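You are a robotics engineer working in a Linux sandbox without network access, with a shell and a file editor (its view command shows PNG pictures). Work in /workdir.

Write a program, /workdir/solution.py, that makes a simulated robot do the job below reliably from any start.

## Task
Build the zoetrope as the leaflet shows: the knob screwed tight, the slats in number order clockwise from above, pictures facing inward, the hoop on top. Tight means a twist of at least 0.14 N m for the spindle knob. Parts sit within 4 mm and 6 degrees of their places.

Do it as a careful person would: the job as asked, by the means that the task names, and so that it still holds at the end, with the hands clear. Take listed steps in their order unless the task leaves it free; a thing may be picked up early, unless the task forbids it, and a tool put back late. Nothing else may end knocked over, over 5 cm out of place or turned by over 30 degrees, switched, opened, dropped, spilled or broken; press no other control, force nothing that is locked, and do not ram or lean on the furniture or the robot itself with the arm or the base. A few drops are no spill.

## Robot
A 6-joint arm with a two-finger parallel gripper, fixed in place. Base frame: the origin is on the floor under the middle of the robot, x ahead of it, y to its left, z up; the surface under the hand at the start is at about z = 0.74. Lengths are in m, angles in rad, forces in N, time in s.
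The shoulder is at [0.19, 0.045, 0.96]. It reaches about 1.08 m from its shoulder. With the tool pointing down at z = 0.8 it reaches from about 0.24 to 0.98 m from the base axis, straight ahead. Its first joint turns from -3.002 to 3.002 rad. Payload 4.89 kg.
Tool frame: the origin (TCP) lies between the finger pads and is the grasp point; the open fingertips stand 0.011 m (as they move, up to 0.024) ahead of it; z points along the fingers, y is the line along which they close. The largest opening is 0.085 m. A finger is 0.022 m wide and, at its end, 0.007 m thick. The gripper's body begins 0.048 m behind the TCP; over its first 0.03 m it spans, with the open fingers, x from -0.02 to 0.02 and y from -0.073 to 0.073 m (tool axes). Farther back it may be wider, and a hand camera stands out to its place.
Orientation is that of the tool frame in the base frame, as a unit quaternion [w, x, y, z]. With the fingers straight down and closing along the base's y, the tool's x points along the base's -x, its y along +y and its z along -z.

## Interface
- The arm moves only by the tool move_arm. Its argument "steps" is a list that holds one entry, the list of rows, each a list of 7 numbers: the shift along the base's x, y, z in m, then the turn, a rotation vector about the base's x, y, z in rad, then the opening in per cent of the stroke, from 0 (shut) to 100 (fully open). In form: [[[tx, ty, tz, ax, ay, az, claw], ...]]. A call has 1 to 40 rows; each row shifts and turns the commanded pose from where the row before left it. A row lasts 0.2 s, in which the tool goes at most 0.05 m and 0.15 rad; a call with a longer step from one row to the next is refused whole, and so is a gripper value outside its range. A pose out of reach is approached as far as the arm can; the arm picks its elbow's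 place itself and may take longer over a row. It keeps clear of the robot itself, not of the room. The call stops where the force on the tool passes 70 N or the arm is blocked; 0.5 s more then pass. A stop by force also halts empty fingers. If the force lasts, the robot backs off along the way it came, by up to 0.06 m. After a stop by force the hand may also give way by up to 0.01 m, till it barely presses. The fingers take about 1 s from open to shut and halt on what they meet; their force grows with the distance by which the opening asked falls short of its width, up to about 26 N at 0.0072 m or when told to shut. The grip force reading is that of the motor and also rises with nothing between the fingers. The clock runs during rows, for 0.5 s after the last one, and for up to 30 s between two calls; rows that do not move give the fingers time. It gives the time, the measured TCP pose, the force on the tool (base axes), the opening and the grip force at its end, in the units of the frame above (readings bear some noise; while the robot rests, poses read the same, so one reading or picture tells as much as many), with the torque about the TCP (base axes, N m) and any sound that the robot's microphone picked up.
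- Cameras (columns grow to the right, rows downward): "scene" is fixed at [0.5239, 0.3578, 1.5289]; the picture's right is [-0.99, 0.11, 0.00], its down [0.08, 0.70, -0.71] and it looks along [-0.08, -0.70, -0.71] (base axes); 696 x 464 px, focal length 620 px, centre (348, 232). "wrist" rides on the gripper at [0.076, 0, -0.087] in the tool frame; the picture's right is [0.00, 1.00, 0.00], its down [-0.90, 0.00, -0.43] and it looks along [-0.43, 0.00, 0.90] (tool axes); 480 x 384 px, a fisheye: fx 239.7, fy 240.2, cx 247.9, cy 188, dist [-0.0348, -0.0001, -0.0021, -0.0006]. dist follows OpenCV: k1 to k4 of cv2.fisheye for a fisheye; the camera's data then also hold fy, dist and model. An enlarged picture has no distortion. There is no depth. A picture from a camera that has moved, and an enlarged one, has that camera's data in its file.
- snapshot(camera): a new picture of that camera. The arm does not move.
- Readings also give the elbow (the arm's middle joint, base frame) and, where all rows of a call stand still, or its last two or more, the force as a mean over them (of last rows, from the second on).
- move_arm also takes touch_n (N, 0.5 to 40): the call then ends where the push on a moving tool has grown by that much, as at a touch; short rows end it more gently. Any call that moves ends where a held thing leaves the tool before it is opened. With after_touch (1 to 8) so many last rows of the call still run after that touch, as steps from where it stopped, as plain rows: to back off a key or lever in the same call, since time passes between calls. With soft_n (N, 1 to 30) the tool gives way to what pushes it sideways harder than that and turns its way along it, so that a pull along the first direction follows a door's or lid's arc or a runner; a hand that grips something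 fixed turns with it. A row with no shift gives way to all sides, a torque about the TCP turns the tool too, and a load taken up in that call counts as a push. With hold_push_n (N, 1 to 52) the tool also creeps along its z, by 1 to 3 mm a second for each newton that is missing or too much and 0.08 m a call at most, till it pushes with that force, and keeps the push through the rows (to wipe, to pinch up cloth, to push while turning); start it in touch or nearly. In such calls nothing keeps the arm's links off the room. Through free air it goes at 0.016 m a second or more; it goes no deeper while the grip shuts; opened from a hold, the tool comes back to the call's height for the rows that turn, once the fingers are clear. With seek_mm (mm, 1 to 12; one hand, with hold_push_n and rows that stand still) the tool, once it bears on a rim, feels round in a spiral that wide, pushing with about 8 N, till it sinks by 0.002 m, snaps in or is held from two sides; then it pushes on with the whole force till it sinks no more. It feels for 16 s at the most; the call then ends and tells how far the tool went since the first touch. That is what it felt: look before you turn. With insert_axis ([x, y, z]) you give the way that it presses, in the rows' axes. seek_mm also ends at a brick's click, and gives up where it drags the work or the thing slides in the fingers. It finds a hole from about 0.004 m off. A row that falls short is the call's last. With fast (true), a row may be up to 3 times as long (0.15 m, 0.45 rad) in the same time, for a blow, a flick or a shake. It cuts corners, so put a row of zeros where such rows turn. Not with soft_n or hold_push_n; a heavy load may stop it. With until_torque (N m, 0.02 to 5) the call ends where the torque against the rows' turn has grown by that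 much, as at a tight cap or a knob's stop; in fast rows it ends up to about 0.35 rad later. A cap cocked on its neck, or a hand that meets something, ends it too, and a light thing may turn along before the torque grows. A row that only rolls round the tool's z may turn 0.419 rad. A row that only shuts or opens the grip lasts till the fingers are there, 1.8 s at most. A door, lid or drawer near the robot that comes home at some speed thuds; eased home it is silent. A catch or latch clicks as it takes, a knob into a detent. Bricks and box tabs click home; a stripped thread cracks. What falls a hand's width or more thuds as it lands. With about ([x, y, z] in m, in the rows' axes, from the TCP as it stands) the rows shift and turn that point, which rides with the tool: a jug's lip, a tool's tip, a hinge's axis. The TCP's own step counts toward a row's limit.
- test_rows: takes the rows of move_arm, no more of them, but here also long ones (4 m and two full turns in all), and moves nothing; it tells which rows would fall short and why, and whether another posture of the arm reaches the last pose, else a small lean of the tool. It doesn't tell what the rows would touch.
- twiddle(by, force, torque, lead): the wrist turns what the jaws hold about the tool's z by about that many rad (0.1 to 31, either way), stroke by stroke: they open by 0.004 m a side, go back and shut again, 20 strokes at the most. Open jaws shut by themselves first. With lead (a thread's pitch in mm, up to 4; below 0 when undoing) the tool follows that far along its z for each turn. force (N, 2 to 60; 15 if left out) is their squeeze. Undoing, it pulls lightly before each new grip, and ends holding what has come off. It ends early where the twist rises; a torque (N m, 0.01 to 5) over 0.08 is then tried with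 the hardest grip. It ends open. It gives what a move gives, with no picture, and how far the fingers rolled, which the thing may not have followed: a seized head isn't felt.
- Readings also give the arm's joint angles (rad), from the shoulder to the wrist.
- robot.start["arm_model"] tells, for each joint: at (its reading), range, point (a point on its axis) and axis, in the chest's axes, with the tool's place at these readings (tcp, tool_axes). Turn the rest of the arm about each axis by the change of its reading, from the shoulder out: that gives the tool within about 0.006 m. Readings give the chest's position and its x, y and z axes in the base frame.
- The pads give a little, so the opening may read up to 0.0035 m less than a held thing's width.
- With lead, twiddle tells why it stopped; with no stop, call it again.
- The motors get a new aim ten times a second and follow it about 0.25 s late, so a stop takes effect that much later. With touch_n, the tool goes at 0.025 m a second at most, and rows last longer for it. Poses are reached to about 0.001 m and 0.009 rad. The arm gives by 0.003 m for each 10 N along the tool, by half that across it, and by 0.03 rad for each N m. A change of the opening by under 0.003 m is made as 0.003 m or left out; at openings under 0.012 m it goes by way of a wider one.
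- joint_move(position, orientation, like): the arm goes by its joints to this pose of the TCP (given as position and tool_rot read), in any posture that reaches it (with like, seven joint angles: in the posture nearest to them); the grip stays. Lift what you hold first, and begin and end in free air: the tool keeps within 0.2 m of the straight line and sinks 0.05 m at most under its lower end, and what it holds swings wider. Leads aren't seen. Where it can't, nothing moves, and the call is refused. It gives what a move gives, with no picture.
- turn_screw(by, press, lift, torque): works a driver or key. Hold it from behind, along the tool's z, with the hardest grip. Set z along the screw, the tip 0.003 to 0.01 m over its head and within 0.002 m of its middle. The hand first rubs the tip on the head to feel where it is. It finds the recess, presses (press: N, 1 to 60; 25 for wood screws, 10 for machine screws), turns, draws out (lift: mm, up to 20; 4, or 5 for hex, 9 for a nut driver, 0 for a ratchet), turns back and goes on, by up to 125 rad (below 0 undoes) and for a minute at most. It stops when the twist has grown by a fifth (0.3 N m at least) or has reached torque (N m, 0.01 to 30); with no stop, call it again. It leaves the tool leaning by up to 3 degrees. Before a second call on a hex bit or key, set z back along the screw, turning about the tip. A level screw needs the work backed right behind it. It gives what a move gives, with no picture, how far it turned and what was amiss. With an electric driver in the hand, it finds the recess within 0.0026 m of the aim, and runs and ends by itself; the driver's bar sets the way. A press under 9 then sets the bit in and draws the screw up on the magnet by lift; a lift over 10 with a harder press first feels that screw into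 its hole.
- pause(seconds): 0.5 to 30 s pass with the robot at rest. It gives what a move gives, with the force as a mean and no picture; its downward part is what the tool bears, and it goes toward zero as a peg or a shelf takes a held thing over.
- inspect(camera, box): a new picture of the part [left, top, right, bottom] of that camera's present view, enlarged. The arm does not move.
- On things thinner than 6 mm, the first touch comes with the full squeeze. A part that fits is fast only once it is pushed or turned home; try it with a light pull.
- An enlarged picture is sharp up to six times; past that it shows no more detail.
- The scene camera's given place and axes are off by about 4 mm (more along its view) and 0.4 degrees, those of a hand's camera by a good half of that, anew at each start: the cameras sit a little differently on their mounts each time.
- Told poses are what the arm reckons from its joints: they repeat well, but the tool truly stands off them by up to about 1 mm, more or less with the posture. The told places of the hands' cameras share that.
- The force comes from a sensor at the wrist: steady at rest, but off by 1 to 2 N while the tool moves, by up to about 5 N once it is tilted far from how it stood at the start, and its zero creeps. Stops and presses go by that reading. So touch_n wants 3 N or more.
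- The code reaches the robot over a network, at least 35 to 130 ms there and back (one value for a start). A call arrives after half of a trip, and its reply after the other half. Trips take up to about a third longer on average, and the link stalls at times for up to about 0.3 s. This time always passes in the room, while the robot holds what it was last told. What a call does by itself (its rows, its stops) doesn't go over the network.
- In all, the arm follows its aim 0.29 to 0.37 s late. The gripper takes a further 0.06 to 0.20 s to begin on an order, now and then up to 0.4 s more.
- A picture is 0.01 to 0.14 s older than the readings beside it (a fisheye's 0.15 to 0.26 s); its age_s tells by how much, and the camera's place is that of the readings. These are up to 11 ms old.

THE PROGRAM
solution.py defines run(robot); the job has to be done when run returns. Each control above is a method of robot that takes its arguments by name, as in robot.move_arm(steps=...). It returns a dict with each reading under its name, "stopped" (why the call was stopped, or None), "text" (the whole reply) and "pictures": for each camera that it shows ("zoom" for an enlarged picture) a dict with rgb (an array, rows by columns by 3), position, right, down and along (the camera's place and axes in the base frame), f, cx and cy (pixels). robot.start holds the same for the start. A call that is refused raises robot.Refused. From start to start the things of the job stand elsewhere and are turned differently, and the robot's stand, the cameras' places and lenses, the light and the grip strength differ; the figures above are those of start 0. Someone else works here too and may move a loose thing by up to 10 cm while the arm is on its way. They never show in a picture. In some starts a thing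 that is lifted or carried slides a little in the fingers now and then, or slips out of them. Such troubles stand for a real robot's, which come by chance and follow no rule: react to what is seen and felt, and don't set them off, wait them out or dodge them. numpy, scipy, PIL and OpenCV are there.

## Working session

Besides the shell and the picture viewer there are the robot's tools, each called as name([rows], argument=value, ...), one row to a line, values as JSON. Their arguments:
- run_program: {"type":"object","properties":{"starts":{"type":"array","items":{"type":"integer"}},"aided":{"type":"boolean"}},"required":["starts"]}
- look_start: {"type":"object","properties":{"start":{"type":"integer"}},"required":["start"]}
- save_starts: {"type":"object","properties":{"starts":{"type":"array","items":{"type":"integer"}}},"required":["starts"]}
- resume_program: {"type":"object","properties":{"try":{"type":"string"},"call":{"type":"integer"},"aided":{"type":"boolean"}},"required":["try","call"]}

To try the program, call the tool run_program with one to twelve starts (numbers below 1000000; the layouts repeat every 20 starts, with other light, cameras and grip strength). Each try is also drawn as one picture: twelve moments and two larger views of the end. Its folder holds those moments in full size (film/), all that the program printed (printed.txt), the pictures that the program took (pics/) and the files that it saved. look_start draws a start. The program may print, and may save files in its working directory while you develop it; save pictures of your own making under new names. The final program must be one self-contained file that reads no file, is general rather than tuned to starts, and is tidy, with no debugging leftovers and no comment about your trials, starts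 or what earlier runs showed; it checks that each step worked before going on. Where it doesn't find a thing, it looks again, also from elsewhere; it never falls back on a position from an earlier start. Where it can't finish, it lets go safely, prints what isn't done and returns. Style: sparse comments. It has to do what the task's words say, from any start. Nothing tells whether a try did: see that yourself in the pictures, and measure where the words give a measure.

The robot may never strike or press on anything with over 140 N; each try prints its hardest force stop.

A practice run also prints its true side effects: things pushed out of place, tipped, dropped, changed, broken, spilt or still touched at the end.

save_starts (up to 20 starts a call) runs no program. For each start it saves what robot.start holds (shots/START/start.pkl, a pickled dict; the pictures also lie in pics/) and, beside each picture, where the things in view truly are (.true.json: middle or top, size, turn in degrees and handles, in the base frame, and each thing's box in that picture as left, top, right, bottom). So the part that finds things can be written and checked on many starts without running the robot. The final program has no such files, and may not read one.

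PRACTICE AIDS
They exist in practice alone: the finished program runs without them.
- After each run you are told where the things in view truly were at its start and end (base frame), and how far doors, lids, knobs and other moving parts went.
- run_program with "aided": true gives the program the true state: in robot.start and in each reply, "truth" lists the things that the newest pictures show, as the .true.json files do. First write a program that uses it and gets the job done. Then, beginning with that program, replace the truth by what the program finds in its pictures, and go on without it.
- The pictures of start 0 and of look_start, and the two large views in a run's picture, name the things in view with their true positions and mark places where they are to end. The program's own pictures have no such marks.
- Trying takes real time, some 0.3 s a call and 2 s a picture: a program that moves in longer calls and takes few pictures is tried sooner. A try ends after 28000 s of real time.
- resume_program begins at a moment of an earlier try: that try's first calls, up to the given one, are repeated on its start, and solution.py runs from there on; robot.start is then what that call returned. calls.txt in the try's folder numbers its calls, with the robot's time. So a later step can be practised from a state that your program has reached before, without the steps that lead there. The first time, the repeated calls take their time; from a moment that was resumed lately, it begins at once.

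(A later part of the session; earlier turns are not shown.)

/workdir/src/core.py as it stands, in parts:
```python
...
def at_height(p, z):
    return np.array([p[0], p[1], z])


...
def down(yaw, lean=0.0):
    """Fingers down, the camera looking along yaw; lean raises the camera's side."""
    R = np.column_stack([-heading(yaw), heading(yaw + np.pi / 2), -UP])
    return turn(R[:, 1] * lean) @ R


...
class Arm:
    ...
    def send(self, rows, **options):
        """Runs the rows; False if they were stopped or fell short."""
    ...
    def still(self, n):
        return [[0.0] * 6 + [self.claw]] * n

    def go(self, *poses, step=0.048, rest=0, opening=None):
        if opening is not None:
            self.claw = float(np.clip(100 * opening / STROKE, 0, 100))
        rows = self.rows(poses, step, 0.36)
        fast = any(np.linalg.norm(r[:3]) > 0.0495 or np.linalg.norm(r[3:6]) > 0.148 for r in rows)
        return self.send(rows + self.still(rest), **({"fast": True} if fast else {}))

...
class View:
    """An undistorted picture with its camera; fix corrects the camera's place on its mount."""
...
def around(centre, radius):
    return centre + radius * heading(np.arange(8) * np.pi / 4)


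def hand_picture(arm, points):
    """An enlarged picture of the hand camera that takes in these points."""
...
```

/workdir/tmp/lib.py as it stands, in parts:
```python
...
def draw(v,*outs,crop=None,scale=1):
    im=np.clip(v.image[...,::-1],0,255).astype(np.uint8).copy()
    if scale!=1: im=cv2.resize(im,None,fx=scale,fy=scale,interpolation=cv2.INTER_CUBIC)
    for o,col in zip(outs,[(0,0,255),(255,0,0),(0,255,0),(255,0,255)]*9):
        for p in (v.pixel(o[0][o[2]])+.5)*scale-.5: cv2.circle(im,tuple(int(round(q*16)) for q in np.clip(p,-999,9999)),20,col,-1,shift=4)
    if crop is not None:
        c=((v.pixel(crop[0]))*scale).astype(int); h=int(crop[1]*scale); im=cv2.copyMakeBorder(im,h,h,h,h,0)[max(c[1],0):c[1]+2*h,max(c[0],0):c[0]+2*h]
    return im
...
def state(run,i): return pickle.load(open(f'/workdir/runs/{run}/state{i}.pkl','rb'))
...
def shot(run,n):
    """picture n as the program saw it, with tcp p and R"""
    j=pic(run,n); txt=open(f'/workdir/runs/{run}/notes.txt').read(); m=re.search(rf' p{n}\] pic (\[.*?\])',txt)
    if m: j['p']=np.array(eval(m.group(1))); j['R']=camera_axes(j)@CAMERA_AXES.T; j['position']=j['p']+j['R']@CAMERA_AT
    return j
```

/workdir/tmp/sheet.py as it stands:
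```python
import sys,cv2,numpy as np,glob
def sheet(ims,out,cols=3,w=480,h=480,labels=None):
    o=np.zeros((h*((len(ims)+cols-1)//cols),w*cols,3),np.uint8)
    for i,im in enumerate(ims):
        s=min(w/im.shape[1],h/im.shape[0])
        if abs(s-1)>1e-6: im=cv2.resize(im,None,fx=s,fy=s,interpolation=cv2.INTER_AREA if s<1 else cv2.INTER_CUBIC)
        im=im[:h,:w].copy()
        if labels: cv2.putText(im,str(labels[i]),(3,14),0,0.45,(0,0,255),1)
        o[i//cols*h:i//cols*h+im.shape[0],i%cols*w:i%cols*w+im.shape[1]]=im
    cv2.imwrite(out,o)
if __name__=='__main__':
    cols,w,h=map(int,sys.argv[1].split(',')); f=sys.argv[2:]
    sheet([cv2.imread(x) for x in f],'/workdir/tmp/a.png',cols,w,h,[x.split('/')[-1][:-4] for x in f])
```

View /workdir/runs/018_start55/film.png

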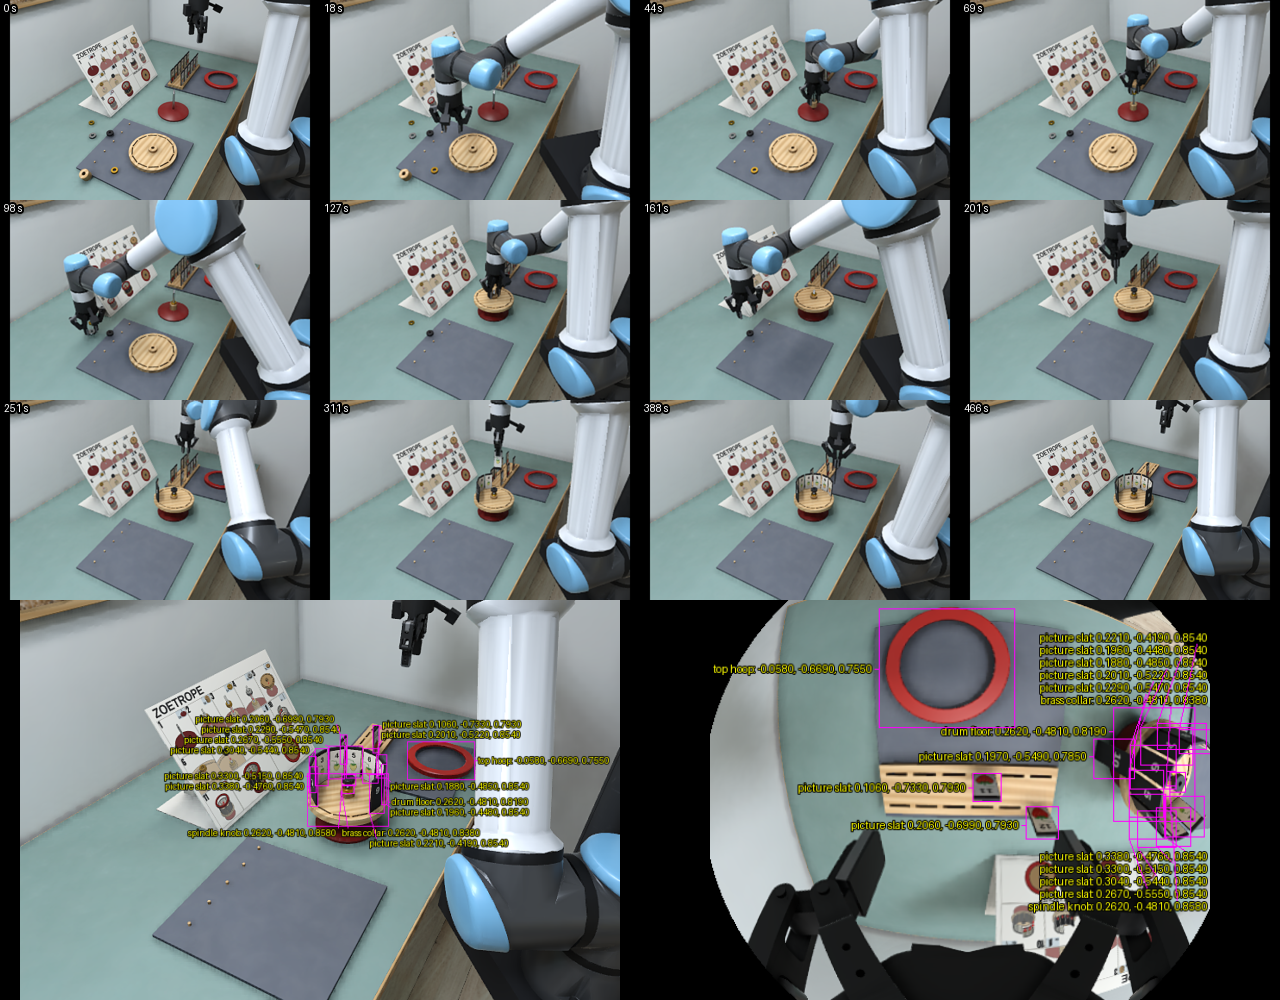

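```bash
cd /workdir && for s in 42 55; do echo ---- $s; grep -v '] pic' runs/018_start$s/notes.txt | grep -E 'insert|==|hoop|lower|examine|grasp' | cut -c1-110 | sed 's/stopped in row.*//' | awk '{printf "%s | ", $0} /==/{print ""}' | sed -E 's/\[c[0-9]+ p[0-9]+\] //g; s/ +/ /g' | cut -c1-420; done; grep -v '] pic' runs/018_start55/notes.txt | grep -A8 '== slat 10' | head -12 | cut -c1-200; grep -n -B6 -A2 'left the tool' runs/018_start55/calls.txt | cut -c1-260; grep -B5 'left the tool' runs/015_start0/calls.txt | cut -c1-200
```

```text
---- 42
== finding the parts 0 | 
== the column 24 | 
examine [0.83 0.26 0.41 0.4 ] [ 0.6901 -0.0481 0.7534] [-0. -0. 1.] | grasp 0.0 yaw -0.35 lean 0.0 crowd 0.0 | lower [-0.3 0.3 15.6] [-0.1 0.1 -0.5] | == the lower collar 60 | 
examine [0.22 0.94 0.32 0.4 ] [ 0.6435 -0.2652 0.7516] [ 0.02 -0.01 1. ] | grasp 0.0 yaw -0.7 lean 0.0 crowd 0.0 | lower [-0.4 0.3 53.6] [-0.3 -0.2 -0.6] | == the bearing 95 | 
examine [0.28 0.32 0.98 0.44] [ 0.6914 -0.357 0.7445] [-0. 0. 1.] | grasp 0.01 yaw -0.52 lean 0.0 crowd 0.0 | lower [ 1. 0.5 62.3] [-0.1 -0.2 -0.8] | == the drum floor 129 | 
lower [-0.3 0.3 36.9] [-0.1 0.1 -3.1] | == the upper collar 154 | 
examine [0.21 0.63 0.41 0.34] [ 0.7796 -0.2213 0.7489] [0.39 0.4 0.83] | grasp 0.18 yaw 0.8 lean 0.55 crowd 0.0 | lower [-0.1 -1.2 7.1] [-0.4 0.4 -0.8] | == the knob 184 | 
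examine [0.24 0.27 0.31 0.67] [ 0.7289 -0.2949 0.7487] [ 0.13 -0.13 0.98] | grasp 0.17 yaw -0.77 lean 0.2 crowd 0.0 | lower [1.1 0.4 7.4] [-0.1 -0.4 0.3] | == slat 1 215 | 
insert [ 0.13 0.12 -0.03] [ 0.2 -0.01 1.27] [-0.3 -0.3 0.2] | == slat 2 246 | 
insert [-0.1 0.03 0.55] [0.31 0.04 0.95] [-0.4 -0.5 -0.1] | == slat 3 272 | 
insert [-0.62 -0.05 -0.32] [-0.26 -0.55 1.68] [-0.1 -0.3 -0.3] | == slat 4 300 | 
insert [-0.32 0.19 -0.69] [-0.13 0.35 1.31] [-0.3 -0.4 -0.1] | == slat 5 327 | 
insert [ 0.69 0.21 -0.38] [ 0.58 -0.05 1.22] [-0.3 -0.1 -0.1] | == slat 6 354 | 
insert [-0.36 -0.14 0.27] [-0.08 0.14 0.97] [-0.3 0. -0.7] | == slat 7 380 | 
insert [ 0.73 0.04 -0.29] [0.74 0.2 1.31] [-0.1 0.2 -0.5] | == slat 8 407 | 
insert [ 0.26 0.02 -0.39] [ 0.19 -0.1 0.91] [-0.2 0.4 -0.4] | == slat 9 434 | 
insert [-0.18 -0.48 0.22] [0.15 0.17 0.62] [-0.5 0.4 -0.1] | == slat 10 463 | 
insert [-0.24 -0.23 -0.46] [ 0.01 -0.08 1.44] [-0.3 0.4 0. ] | == slat 11 491 | 
insert [ 0.72 0.08 -0.55] [0.38 0.18 1.55] [-0.3 0.4 -1. ] | == slat 12 519 | 
insert [-0.38 0.02 -0.06] [-0.45 -0.19 1.24] [ 0.3 0.2 -0.6] | == the hoop 546 | 
hoop [ 0.0276 -0.5828 0.763 ] [-0.005 -0.003 1. ] 1.0 | lower [ 1.8 -2.7 2.1] [ 0.1 0.3 -1. ] | hoop on [-0.8 -4.1 1.8] [-0.003 -0.003 1. ] 1.0 | 
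---- 55
== finding the parts 0 | 
== the column 21 | 
examine [0.91 0.24 0.25 0.29] [ 0.6391 -0.2167 0.7576] [0.21 0.25 0.94] | grasp 0.06 yaw 0.87 lean 0.35 crowd 0.0 | lower [ 0.1 0.3 -0.9] [0.3 0.2 0.9] | == the lower collar 49 | 
examine [0.22 0.95 0.3 0.43] [ 0.5461 -0.2167 0.7518] [0.01 0. 1. ] | grasp 0.0 yaw -0.7 lean 0.0 crowd 0.0 | lower [-0.1 -0. 53.6] [-0.3 0.5 -0.6] | == the bearing 84 | 
examine [0.26 0.32 0.99 0.45] [ 0.6159 -0.409 0.7445] [0. 0. 1.] | grasp 0.02 yaw -1.22 lean 0.0 crowd 0.0 | lower [-0.1 -0.2 0.3] [0.1 0.4 0.5] | == the drum floor 111 | 
lower [ 0.1 -0. 0. ] [-0.3 0.1 -1.8] | == the upper collar 131 | 
examine [0.17 0.97 0.35 0.25] [ 0.6193 -0.4901 0.7427] [-0.01 0. 1. ] | grasp 0.04 yaw -2.09 lean 0.0 crowd 0.0 | lower [-0.2 0.2 -0. ] [-0.4 0.3 0. ] | == the knob 158 | 
examine [0.2 0.23 0.41 0.81] [ 0.5478 -0.3931 0.7553] [-0.03 0.01 1. ] | grasp 0.03 yaw -1.92 lean 0.0 crowd 0.0 | lower [ 0.4 0.9 -0.6] [-0.2 0.2 0.1] | == slat 1 181 | 
insert [ 0.09 -0.37 0.45] [ 0.2 -0.18 0.65] [-0.2 0.3 0.2] | == slat 2 215 | 
insert [-0.22 0.22 -0.5 ] [-0.78 -0.1 8.4 ] [-0.3 0.3 1.5] | insert [0.45 0.53 0.2 ] [0.54 0.8 0.8 ] [0.3 0.1 0.9] | == slat 3 245 | 
insert [ 0.17 -0.24 0.92] [ 0.23 -0.16 0.42] [0.2 0.2 1.2] | == slat 4 271 | 
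insert [ 0.7 0.03 -0.62] [0.8 0.03 1.48] [-0.1 0.1 0.3] | == slat 5 297 | 
insert [ 0.27 0.07 -1.52] [0.41 0.24 1.18] [0.1 0.5 0.4] | == slat 6 322 | 
insert [ 0.22 -0.03 -0.4 ] [ 0.08 -0.06 0.7 ] [-0.1 0.4 0.8] | == slat 7 347 | 
insert [-0.15 0.13 -0.87] [-0.47 -0.15 0.73] [-0.5 0.1 0.8] | == slat 8 372 | 
insert [-0.64 0. -0.14] [-0.1 0.48 1.95] [0. 0.1 3.1] | == slat 9 398 | 
insert [ 0.7 -0.19 -0.62] [ 0.28 -0.63 0.98] [-0.3 0.9 1. ] | == slat 10 426 | 
== slat 10 443 | 
== slat 10 452 | 
== slat 10 459 | 
[c334 p62] == slat 10 426
[c337 p63] slat 10 [ 0.0609 -0.8715  0.748 ] -0.048 1.0 0.88 0.6 [ 1.2 -0.7]
[c343 p63] grip 0.004 [-0.1  1.2 -1.3] [-0.8  1.3  0.6]
[c345 p63] lean 0 0
[c346 p63] STOPPED move_arm stopped in row 13: the held thing left the tool; the commanded pose is now the measured one
[c348 p63] == slat 10 443
[c351 p64] slat 10 [ 0.0594 -0.8732  0.748 ] -0.006 0.05 0.23 0.23 [-0.   0.3]
[c354 p65] rough rack 0.75 [ 0.11   -0.7635  0.748 ] 2.42
[c357 p66] rack [ 0.1119 -0.7674  0.748 ] 2.467 [1.  0.3 0.8] [2 1 3] 0.06
[c360 p67] slat 10 [ 0.0605 -0.8745  0.748 ] 0.031 0.23 0.21 0.24 [-0.1  0.1]
[c361 p67] == slat 10 452
[c364 p68] slat 10 [ 0.062 -0.873  0.748] 0.02 0.23 0.27 0.21 [0.2 0.1]
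```

```bash
cd /workdir && sed -n '341,349p' runs/018_start55/calls.txt | cut -c1-300; grep -n 'STOPPED\|== the drum' runs/015_start0/notes.txt | cut -c1-200; grep -n -A6 '== the drum' runs/015_start0/notes.txt | head -20 | cut -c1-160; ls runs/018_start55/film; cat > tmp/v5.py <<'E'
from lib import *
r='018_start55'; S=state(r,17); fix=S['fix']; ims=[]
for n in (65,66): ims.append(draw(View(shot(r,n),fix)))
r='018_start44'; S=state(r,17); fix=S['fix']
for n in (46,55,69,76): ims.append(draw(View(shot(r,n),fix)))
sheet(ims,'tmp/a.png',3,640,640)
E
python3 tmp/v5.py
```

```text
341 431.1 s move_arm
342 433.4 s move_arm
343 435.0 s move_arm
344 436.3 s move_arm
345 437.6 s move_arm
346 441.0 s move_arm
347 442.3 s move_arm
348 443.2 s move_arm
349 443.3 s test_rows
51:[c156 p34] == the drum floor 188
54:[c167 p35] STOPPED move_arm stopped in row 6: the held thing left the tool; the commanded pose is now the measured one
55:[c169 p35] == the drum floor 201
51:[c156 p34] == the drum floor 188
52-[c159 p35] drum [array([ 0.5487, -0.1717,  0.7662]), array([-0.0005, -0.0001,  1.    ]), np.float64(0.263299121522622)] 0.9351851851851852
53-[c163 p35] grip 0.032 [-0.1  0.  -0.6] [-0.4 -0.7  0.2]
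54-[c167 p35] STOPPED move_arm stopped in row 6: the held thing left the tool; the commanded pose is now the measured one
55:[c169 p35] == the drum floor 201
56-[c172 p36] drum [array([ 0.5517, -0.1718,  0.7662]), array([-0.0005,  0.0003,  1.    ]), np.float64(0.27604566313205625)] 0.9629629629629629
57-[c176 p36] grip 0.032 [-0.2 -0.1 -0.3] [-0.3 -0.3  0.3]
58-[c181 p37] in hand [1.6 1.1 0.3] [-0.002 -0.    -0.   ] 1.0
59-[c183 p37] lower [0. 0. 0.] [ 0.4 -0.3 19.8] [-0.6  0.6 -1.6] False
60-[c185 p37] lower [1.5 0.  0. ] [ 0.5 -0.1 19.6] [-0.6  0.5 -1.9] False
61-[c187 p37] lower [0.  1.5 0. ] [ 0.1  1.2 -0.1] [-1.2 -2.6 -1.3] True
00_0s.png
01_18s.png
02_44s.png
03_69s.png
04_98s.png
05_127s.png
06_161s.png
07_201s.png
08_251s.png
09_311s.png
10_388s.png
11_466s.png
```

View /workdir/tmp/a.png

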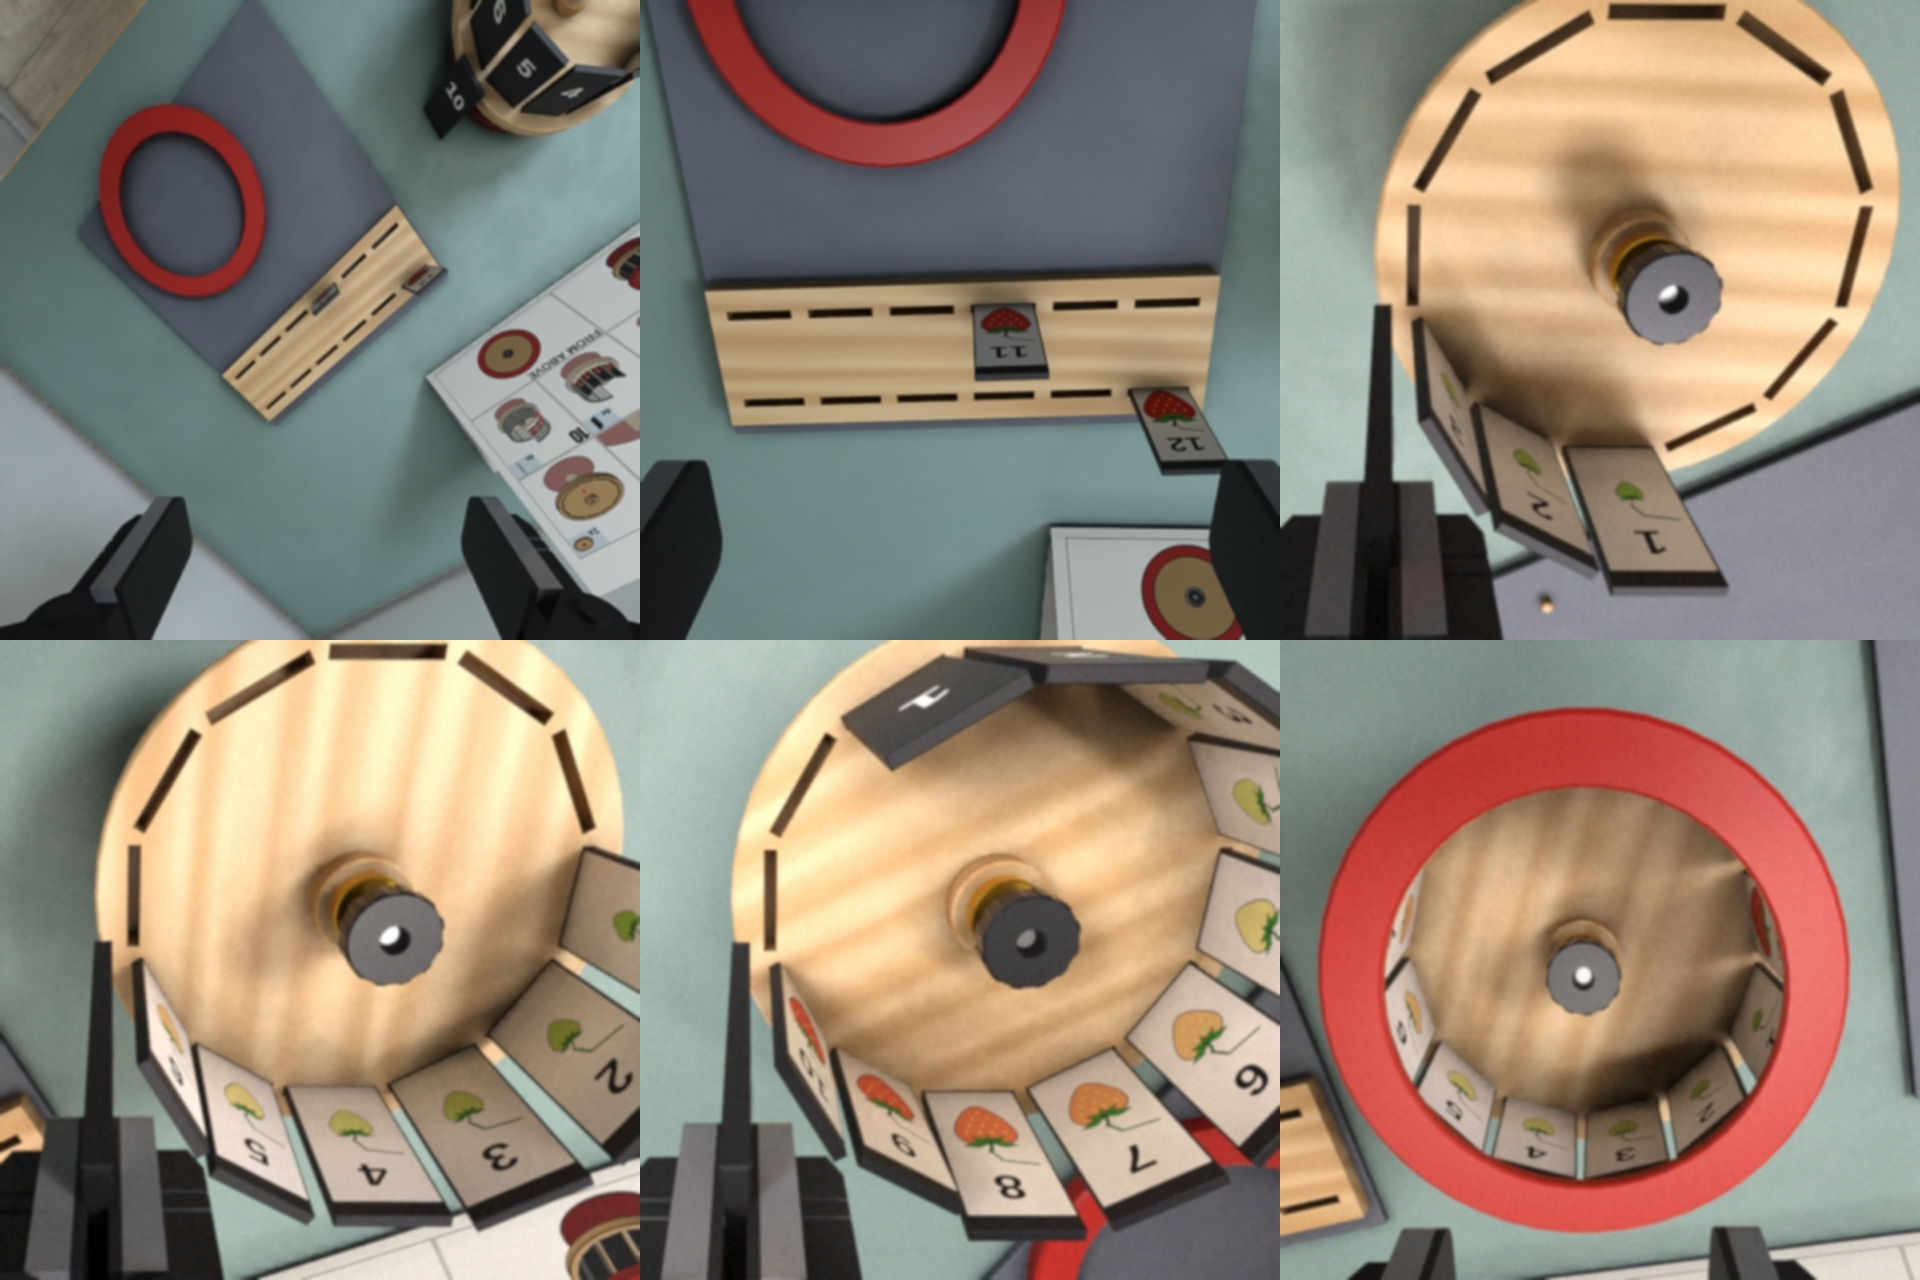

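```bash
cd /workdir
grep -v '] pic' runs/018_start42/notes.txt | tail -7 | cut -c1-160; for s in 42 55; do grep -E 'held \[|fix' runs/018_start$s/notes.txt | sed -E 's/\[c[0-9]+ p[0-9]+\] //g; s/ +/ /g' | tr '\n' '|'; echo; grep -E 'in hand' runs/018_start$s/notes.txt | sed -E 's/\[c[0-9]+ p[0-9]+\] in hand//g; s/ +/ /g' | tr '\n' '|'; echo; done
cat > tmp/v5.py <<'E'
from lib import *
r='018_start55'; S=state(r,17); fix=S['fix']
v=View(shot(r,65),fix); ims=[draw(v,crop=(np.array([.197,-.549,.785]),80),scale=4)]
r='018_start44'; S=state(r,20); fix=S['fix']
ims.append(draw(View(shot(r,72),fix))); ims.append(draw(View(shot(r,75),fix)))
sheet(ims,'tmp/a.png',3,640,640)
E
python3 tmp/v5.py
```

```text
[c412 p73] == the hoop 546
[c415 p74] hoop [ 0.0276 -0.5828  0.763 ] [-0.005 -0.003  1.   ] 1.0
[c435 p74] grip 0.0208 [ 1.5 -2.3  1.8] [ 0.   0.1 -0.2]
[c440 p75] in hand [-1.5 -0.9  2.1] [0.008 0.011 0.   ] 0.72
[c442 p75] lower [ 1.8 -2.7  2.1] [ 0.1  0.3 -1. ]
[c443 p75] seek [ 1.8 -3.1 -4.1] [0.6 0.7 6.2] None
[c448 p76] hoop on [-0.8 -4.1  1.8] [-0.003 -0.003  1.   ] 1.0
fix [-0.0008 0.0016 -0.0018 0.0024 0.0012 -0.0019] [ 0.3679 -0.4449 0.7457] [ 0.5126 -0.2079 0.764 ] 1.0|held [ 0.11 -0.15 -0.46 -2.05 12.65] 1.0|held [-0.68 0.35 0.24 -3.16 1.22] 1.0|held [-0.28 0.37 -0.02 -1.63 -7.73] 1.0|held [-0.11 0.38 -0.25 -1.21 -7.17] 1.0|held [ -0.03 0.31 -0.24 -0.75 -13.07] 1.0|held [-0.3 0.41 -0.33 -1.34 -8.19] 1.0|held [ 0.18 0.2 -0.98 -0.61 0.45] 1.0|held [-0.08 0.2 -0.52 -0.5 -1.64] 0.97|held [-0.47 0.29 0.05 -0.03 5.51] 1.0|held [ -0.34 0.34 0.38 -1.72 -13.57] 1.0|held [ -0.38 0.34 0.56 -4.71 -12.21] 1.0|held [ 0.14 -0.16 -0.22 -3.76 12.82] 1.0|
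 [0.6 0.1 0. ] [0.015 0.001 0. ] 0.61| [0.2 0.2 0. ] [ 0.003 -0.001 0. ] 0.83| [0.1 0.2 0. ] [0.001 0.005 0. ] 0.73| [ 0.1 0.5 -0. ] [ 0.002 0.001 -0. ] 1.0| [-0. 0.2 -0. ] [-0.015 -0.004 0.001] 0.87| [0.3 0.1 0. ] [-0.013 0.013 0. ] 0.6| [-1.5 -0.9 2.1] [0.008 0.011 0. ] 0.72|
fix [ 0.0002 0.0019 0.0037 -0.001 -0.0028 -0.0007] [ 0.261 -0.4817 0.7457] [ 0.404 -0.2625 0.7636] 1.0|held [ 0.5 0.25 0.3 -2. 12.43] 1.0|held [ -0.12 0.03 -0.2 -3.84 -18.54] 1.0|held [-0.32 -0.01 -0.37 -3.89 -7.91] 1.0|held [ -0.29 0. 0.35 -3.19 -12.57] 1.0|held [ -0.32 0.04 0.36 -3.83 -17.42] 1.0|held [ -0.54 -0.01 0.27 -2.83 -11.58] 1.0|held [ -0.4 0. 0.74 -2.79 -17.39] 1.0|held [-0.5 0.02 0.1 -1. -5.5 ] 1.0|held [ -0.48 0.02 0.64 -2.44 -12.1 ] 1.0|
 [-0.1 0. 0. ] [ 0.004 -0.007 0. ] 0.69| [ 0.2 -0.1 0. ] [-0.001 0.003 0. ] 0.87| [ 0.2 -0.1 0. ] [-0.001 0.005 0. ] 0.69| [ 0.4 -0.1 0.1] [ 0.001 -0.004 -0. ] 1.0| [ 0.6 -0.1 -0. ] [0.003 0.003 0. ] 0.84| [ 0.5 -0.1 -0. ] [-0.002 0.005 0. ] 0.6|
```

View /workdir/tmp/a.png

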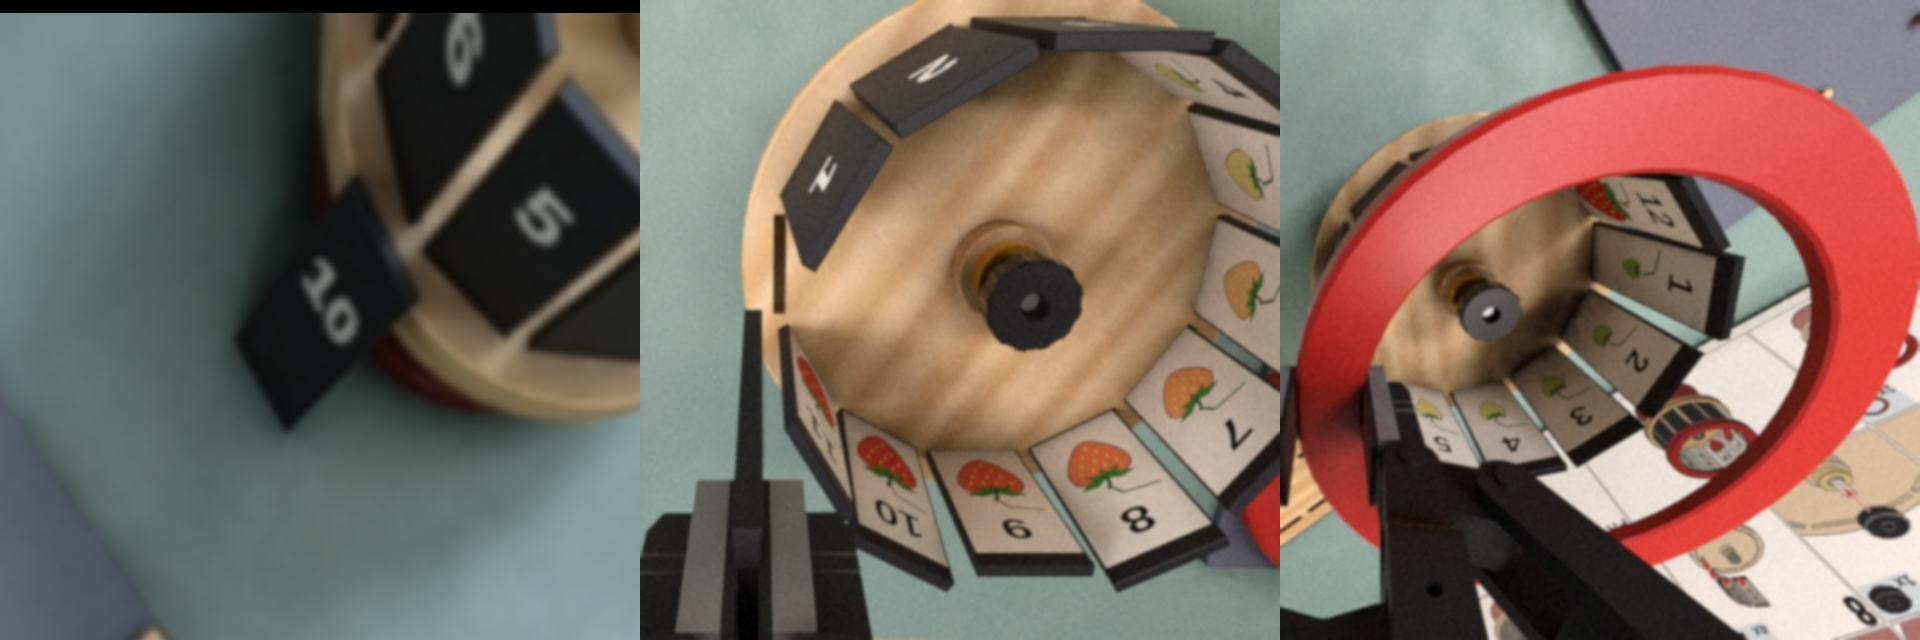

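```bash
cd /workdir && grep -E 'tip -|seek|seat|drum on|slots|lower|grip' runs/018_start42/notes.txt | cut -c1-80 | head -42; sed -n '413,437p' runs/018_start42/calls.txt | tr '\n' ';'
```

```text
[c31 p13] tip - rim [0.   0.25]
[c41 p15] grip 0.0317 [-0.  -0.1 -0.4] [0.1 0.  0.2]
[c48 p16] lower [-0.3  0.3 15.6] [-0.1  0.1 -0.5]
[c49 p16] seek [-1.4  0.2 -1.1] [0.  0.6 6. ] stopped in row 5: it sank and bear
[c53 p17] seat [-0.9  0.3  0.2] 0.63
[c53 p17] == the lower collar 60
[c63 p19] grip 0.0232 [ 0.6  0.1 -0.2] [-0.1 -0.3 -0.1]
[c70 p20] lower [-0.4  0.3 53.6] [-0.3 -0.2 -0.6]
[c71 p20] seek [-1.9 -1.  -0.9] [-0.9 -0.1  4. ] stopped in row 5: it sank and b
[c75 p21] seat [-1.6 -0.6  0.3] 0.79
[c85 p23] grip 0.028 [0.7 1.3 0.3] [-0.5 -0.4  0.1]
[c92 p24] lower [ 1.   0.5 62.3] [-0.1 -0.2 -0.8]
[c93 p24] seek [-1.4 -0.9 -2.2] [-1.4 -1.1  3.3] stopped in row 5: it sank and b
[c97 p25] seat [-2.  -0.9 -0.6] 0.79
[c104 p26] grip 0.0317 [-0.4 -0.4  0.3] [-0.2  0.6  0.4]
[c111 p27] lower [-0.3  0.3 36.9] [-0.1  0.1 -3.1]
[c112 p27] seek [-0.9 -0.9  0. ] [-1.4 -0.5 -0.4] stopped in row 5: it sank and 
[c115 p28] drum on [-1.8 -0.7  0.2] [-0.    -0.001  1.   ] 0.97
[c125 p30] grip 0.0232 [-0.2 -0.1 -0.1] [ 0.3 -0.6 -1.2]
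[c132 p31] lower [-0.1 -1.2  7.1] [-0.4  0.4 -0.8]
[c133 p31] seek [-1.3 -0.6 -1.1] [-1.2 -1.   4.2] stopped in row 5: it sank and 
[c137 p32] seat [-1.5 -0.3 -0.1] 0.76
[c147 p34] grip 0.0272 [ 0.3 -0.2 -0.1] [-0.3 -0.   0. ]
[c154 p35] lower [1.1 0.4 7.4] [-0.1 -0.4  0.3]
[c155 p35] seek [-1.9 -0.8 -1. ] [0.1 0.6 6.4] stopped in row 5: it sank and bea
[c172 p38] grip 0.004 [-0.2 -0.4  0. ] [-0.6  0.5  0. ]
[c176 p39] slots [-2.1  -0.46  0.07] -0.003 1.0
[c192 p41] grip 0.004 [-0.2 -0.8  0.3] [-0.7  0.6 -0.2]
[c196 p42] slots [-2.08 -0.52  0.09] 0.009 0.97
[c212 p44] grip 0.004 [ 0.1 -0.8 -0.1] [-0.9  1.   0.2]
[c216 p45] slots [-2.06 -0.14  0.1 ] -0.0 0.93
[c234 p47] grip 0.004 [-0.2 -1.2  0.2] [-0.6  0.7 -0.2]
[c238 p48] slots [-2.03 -0.69  0.03] -0.001 0.89
[c254 p50] grip 0.004 [ 0.2 -1.2  0. ] [-0.6  0.5 -0.1]
[c258 p51] slots [-2.12 -0.92 -0.07] -0.007 0.87
[c276 p53] grip 0.004 [ 0.8 -0.8 -1. ] [-0.3  0.6 -0.3]
[c280 p54] slots [-2.01 -0.79 -0.51] -0.003 0.95
[c296 p56] grip 0.004 [ 0.2 -1.1 -0.2] [-0.9  0.9 -0.1]
[c300 p57] slots [-1.93 -0.77 -0.29] -0.009 0.94
[c318 p59] grip 0.004 [ 0.2 -0.8 -0.1] [-0.9  0.8 -0.1]
[c322 p60] slots [-1.82 -0.71 -0.53] -0.001 0.92
[c338 p62] grip 0.004 [ 0.4 -1.1 -1. ] [-0.7  0.4 -0.3]
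413 546.0 s test_rows;414 548.5 s move_arm;415 548.6 s inspect;416 548.7 s test_rows;417 548.8 s test_rows;418 548.9 s test_rows;419 548.9 s test_rows;420 549.0 s test_rows;421 549.1 s test_rows;422 549.2 s test_rows;423 549.3 s test_rows;424 549.4 s test_rows;425 549.4 s test_rows;426 549.5 s test_rows;427 549.6 s test_rows;428 549.7 s test_rows;429 549.8 s test_rows;430 549.8 s test_rows;431 549.9 s test_rows;432 550.0 s test_rows;433 552.1 s move_arm;434 554.4 s move_arm;435 555.7 s move_arm;436 557.0 s move_arm;437 557.2 s test_rows;
```

```bash
cd /workdir && cat src/core.py > solution.py && cat >> solution.py <<'E'
def note(*a): pass
def run(robot):
    arm=Arm(robot); P=np.array([0.40,-0.41,0.95]); Q=np.array([0.55,-0.2,1.0])
    arm.go((Q,down(-0.4)),step=0.08)
    for step,rest in((0.08,2),(0.08,0),(0.048,2),(0.08,4)):
        arm.go((P,down(-0.8)),step=step,rest=rest); p1=arm.p.copy(); a=hand_picture(arm,around(at_height(P,0.75),0.095))
        arm.send(arm.still(5)); b=hand_picture(arm,around(at_height(P,0.75),0.095))
        A,B=(np.float32(x['rgb']).mean(-1) for x in(a,b)); s,_=cv2.phaseCorrelate(A,B,cv2.createHanningWindow(A.shape,cv2.CV_32F))
        print(step,rest,'px',np.round(s,2),'mm',np.round(np.array(s)/a['f']*300,2),a['cx']-b['cx'],a['cy']-b['cy'],a.get('age_s'),np.round((arm.p-p1)*1e3,2),np.round((arm.p-P)*1e3,2))
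        arm.go((Q,down(-0.4)),step=0.08)
E
```

```text
(no output)
```

run_program(starts=[42], aided=true)

```text
start 42: the program ran to its end; ended at 26 s after 21 calls; force stops 0; side effects: none; picture: runs/019_start42/film.png
truly, at the start (base frame, m): wooden column middle [0.69, -0.049, 0.755], turned -160.0 degrees; brass collar middle [0.643, -0.266, 0.752], turned 128.0 degrees; ball bearing middle [0.691, -0.358, 0.744], turned 62.0 degrees; drum floor middle [0.513, -0.209, 0.762], turned -135.0 degrees; brass collar middle [0.78, -0.222, 0.75], turned -7.0 degrees; picture slat middle [0.24, -0.726, 0.793], turned -137.0 degrees; picture slat middle [0.236, -0.655, 0.793], turned -137.0 degrees; picture slat middle [0.174, -0.788, 0.793], turned -137.0 degrees; picture slat middle [0.104, -0.778, 0.793], turned -137.0 degrees; picture slat middle [0.17, -0.717, 0.793], turned -137.0 degrees; picture slat middle [0.207, -0.757, 0.793], turned -137.0 degrees; picture slat middle [0.269, -0.625, 0.793], turned -137.0 degrees; picture slat middle [0.273, -0.696, 0.793], turned -137.0 degrees; picture slat middle [0.137, -0.747, 0.793], turned -137.0 degrees; picture slat middle [0.141, -0.818, 0.793], turned -137.0 degrees; picture slat middle [0.203, -0.686, 0.793], turned -137.0 degrees
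truly, at the end (base frame, m): wooden column middle [0.69, -0.049, 0.755], turned -160.0 degrees; brass collar middle [0.643, -0.266, 0.752], turned 128.0 degrees; ball bearing middle [0.691, -0.358, 0.744], turned 62.0 degrees; drum floor middle [0.513, -0.209, 0.762], turned -135.0 degrees; brass collar middle [0.78, -0.222, 0.75], turned -7.0 degrees; picture slat middle [0.24, -0.726, 0.793], turned -137.0 degrees; picture slat middle [0.236, -0.655, 0.793], turned -137.0 degrees; picture slat middle [0.174, -0.788, 0.793], turned -137.0 degrees; picture slat middle [0.104, -0.778, 0.793], turned -137.0 degrees; picture slat middle [0.17, -0.717, 0.793], turned -137.0 degrees; picture slat middle [0.207, -0.757, 0.793], turned -137.0 degrees; picture slat middle [0.269, -0.625, 0.793], turned -137.0 degrees; picture slat middle [0.273, -0.696, 0.793], turned -137.0 degrees; picture slat middle [0.137, -0.747, 0.793], turned -137.0 degrees; picture slat middle [0.141, -0.818, 0.793], turned -137.0 degrees; picture slat middle [0.203, -0.686, 0.793], turned -137.0 degrees
0.08 2 px [2.17 1.84] mm [0.88 0.75] -1.9000000000000057 -0.39999999999997726 0.22 [0.1 0.  0.1] [-0.4  0.6  0.3]
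0.08 0 px [2.63 0.84] mm [1.08 0.35] 0.0 -3.7000000000000455 0.193 [ 0.2 -0.8 -0.1] [-0.6  0.  -0.3]
0.048 2 px [ 0.23 -0.09] mm [ 0.1  -0.04] 0.0 0.0 0.199 [-0.1  0.   0. ] [0.1 0.7 0.1]
0.08 4 px [-0.21 -0.07] mm [-0.08 -0.03] 0.0 0.0 0.198 [0.1 0.  0.1] [0.  0.7 0.6]
```

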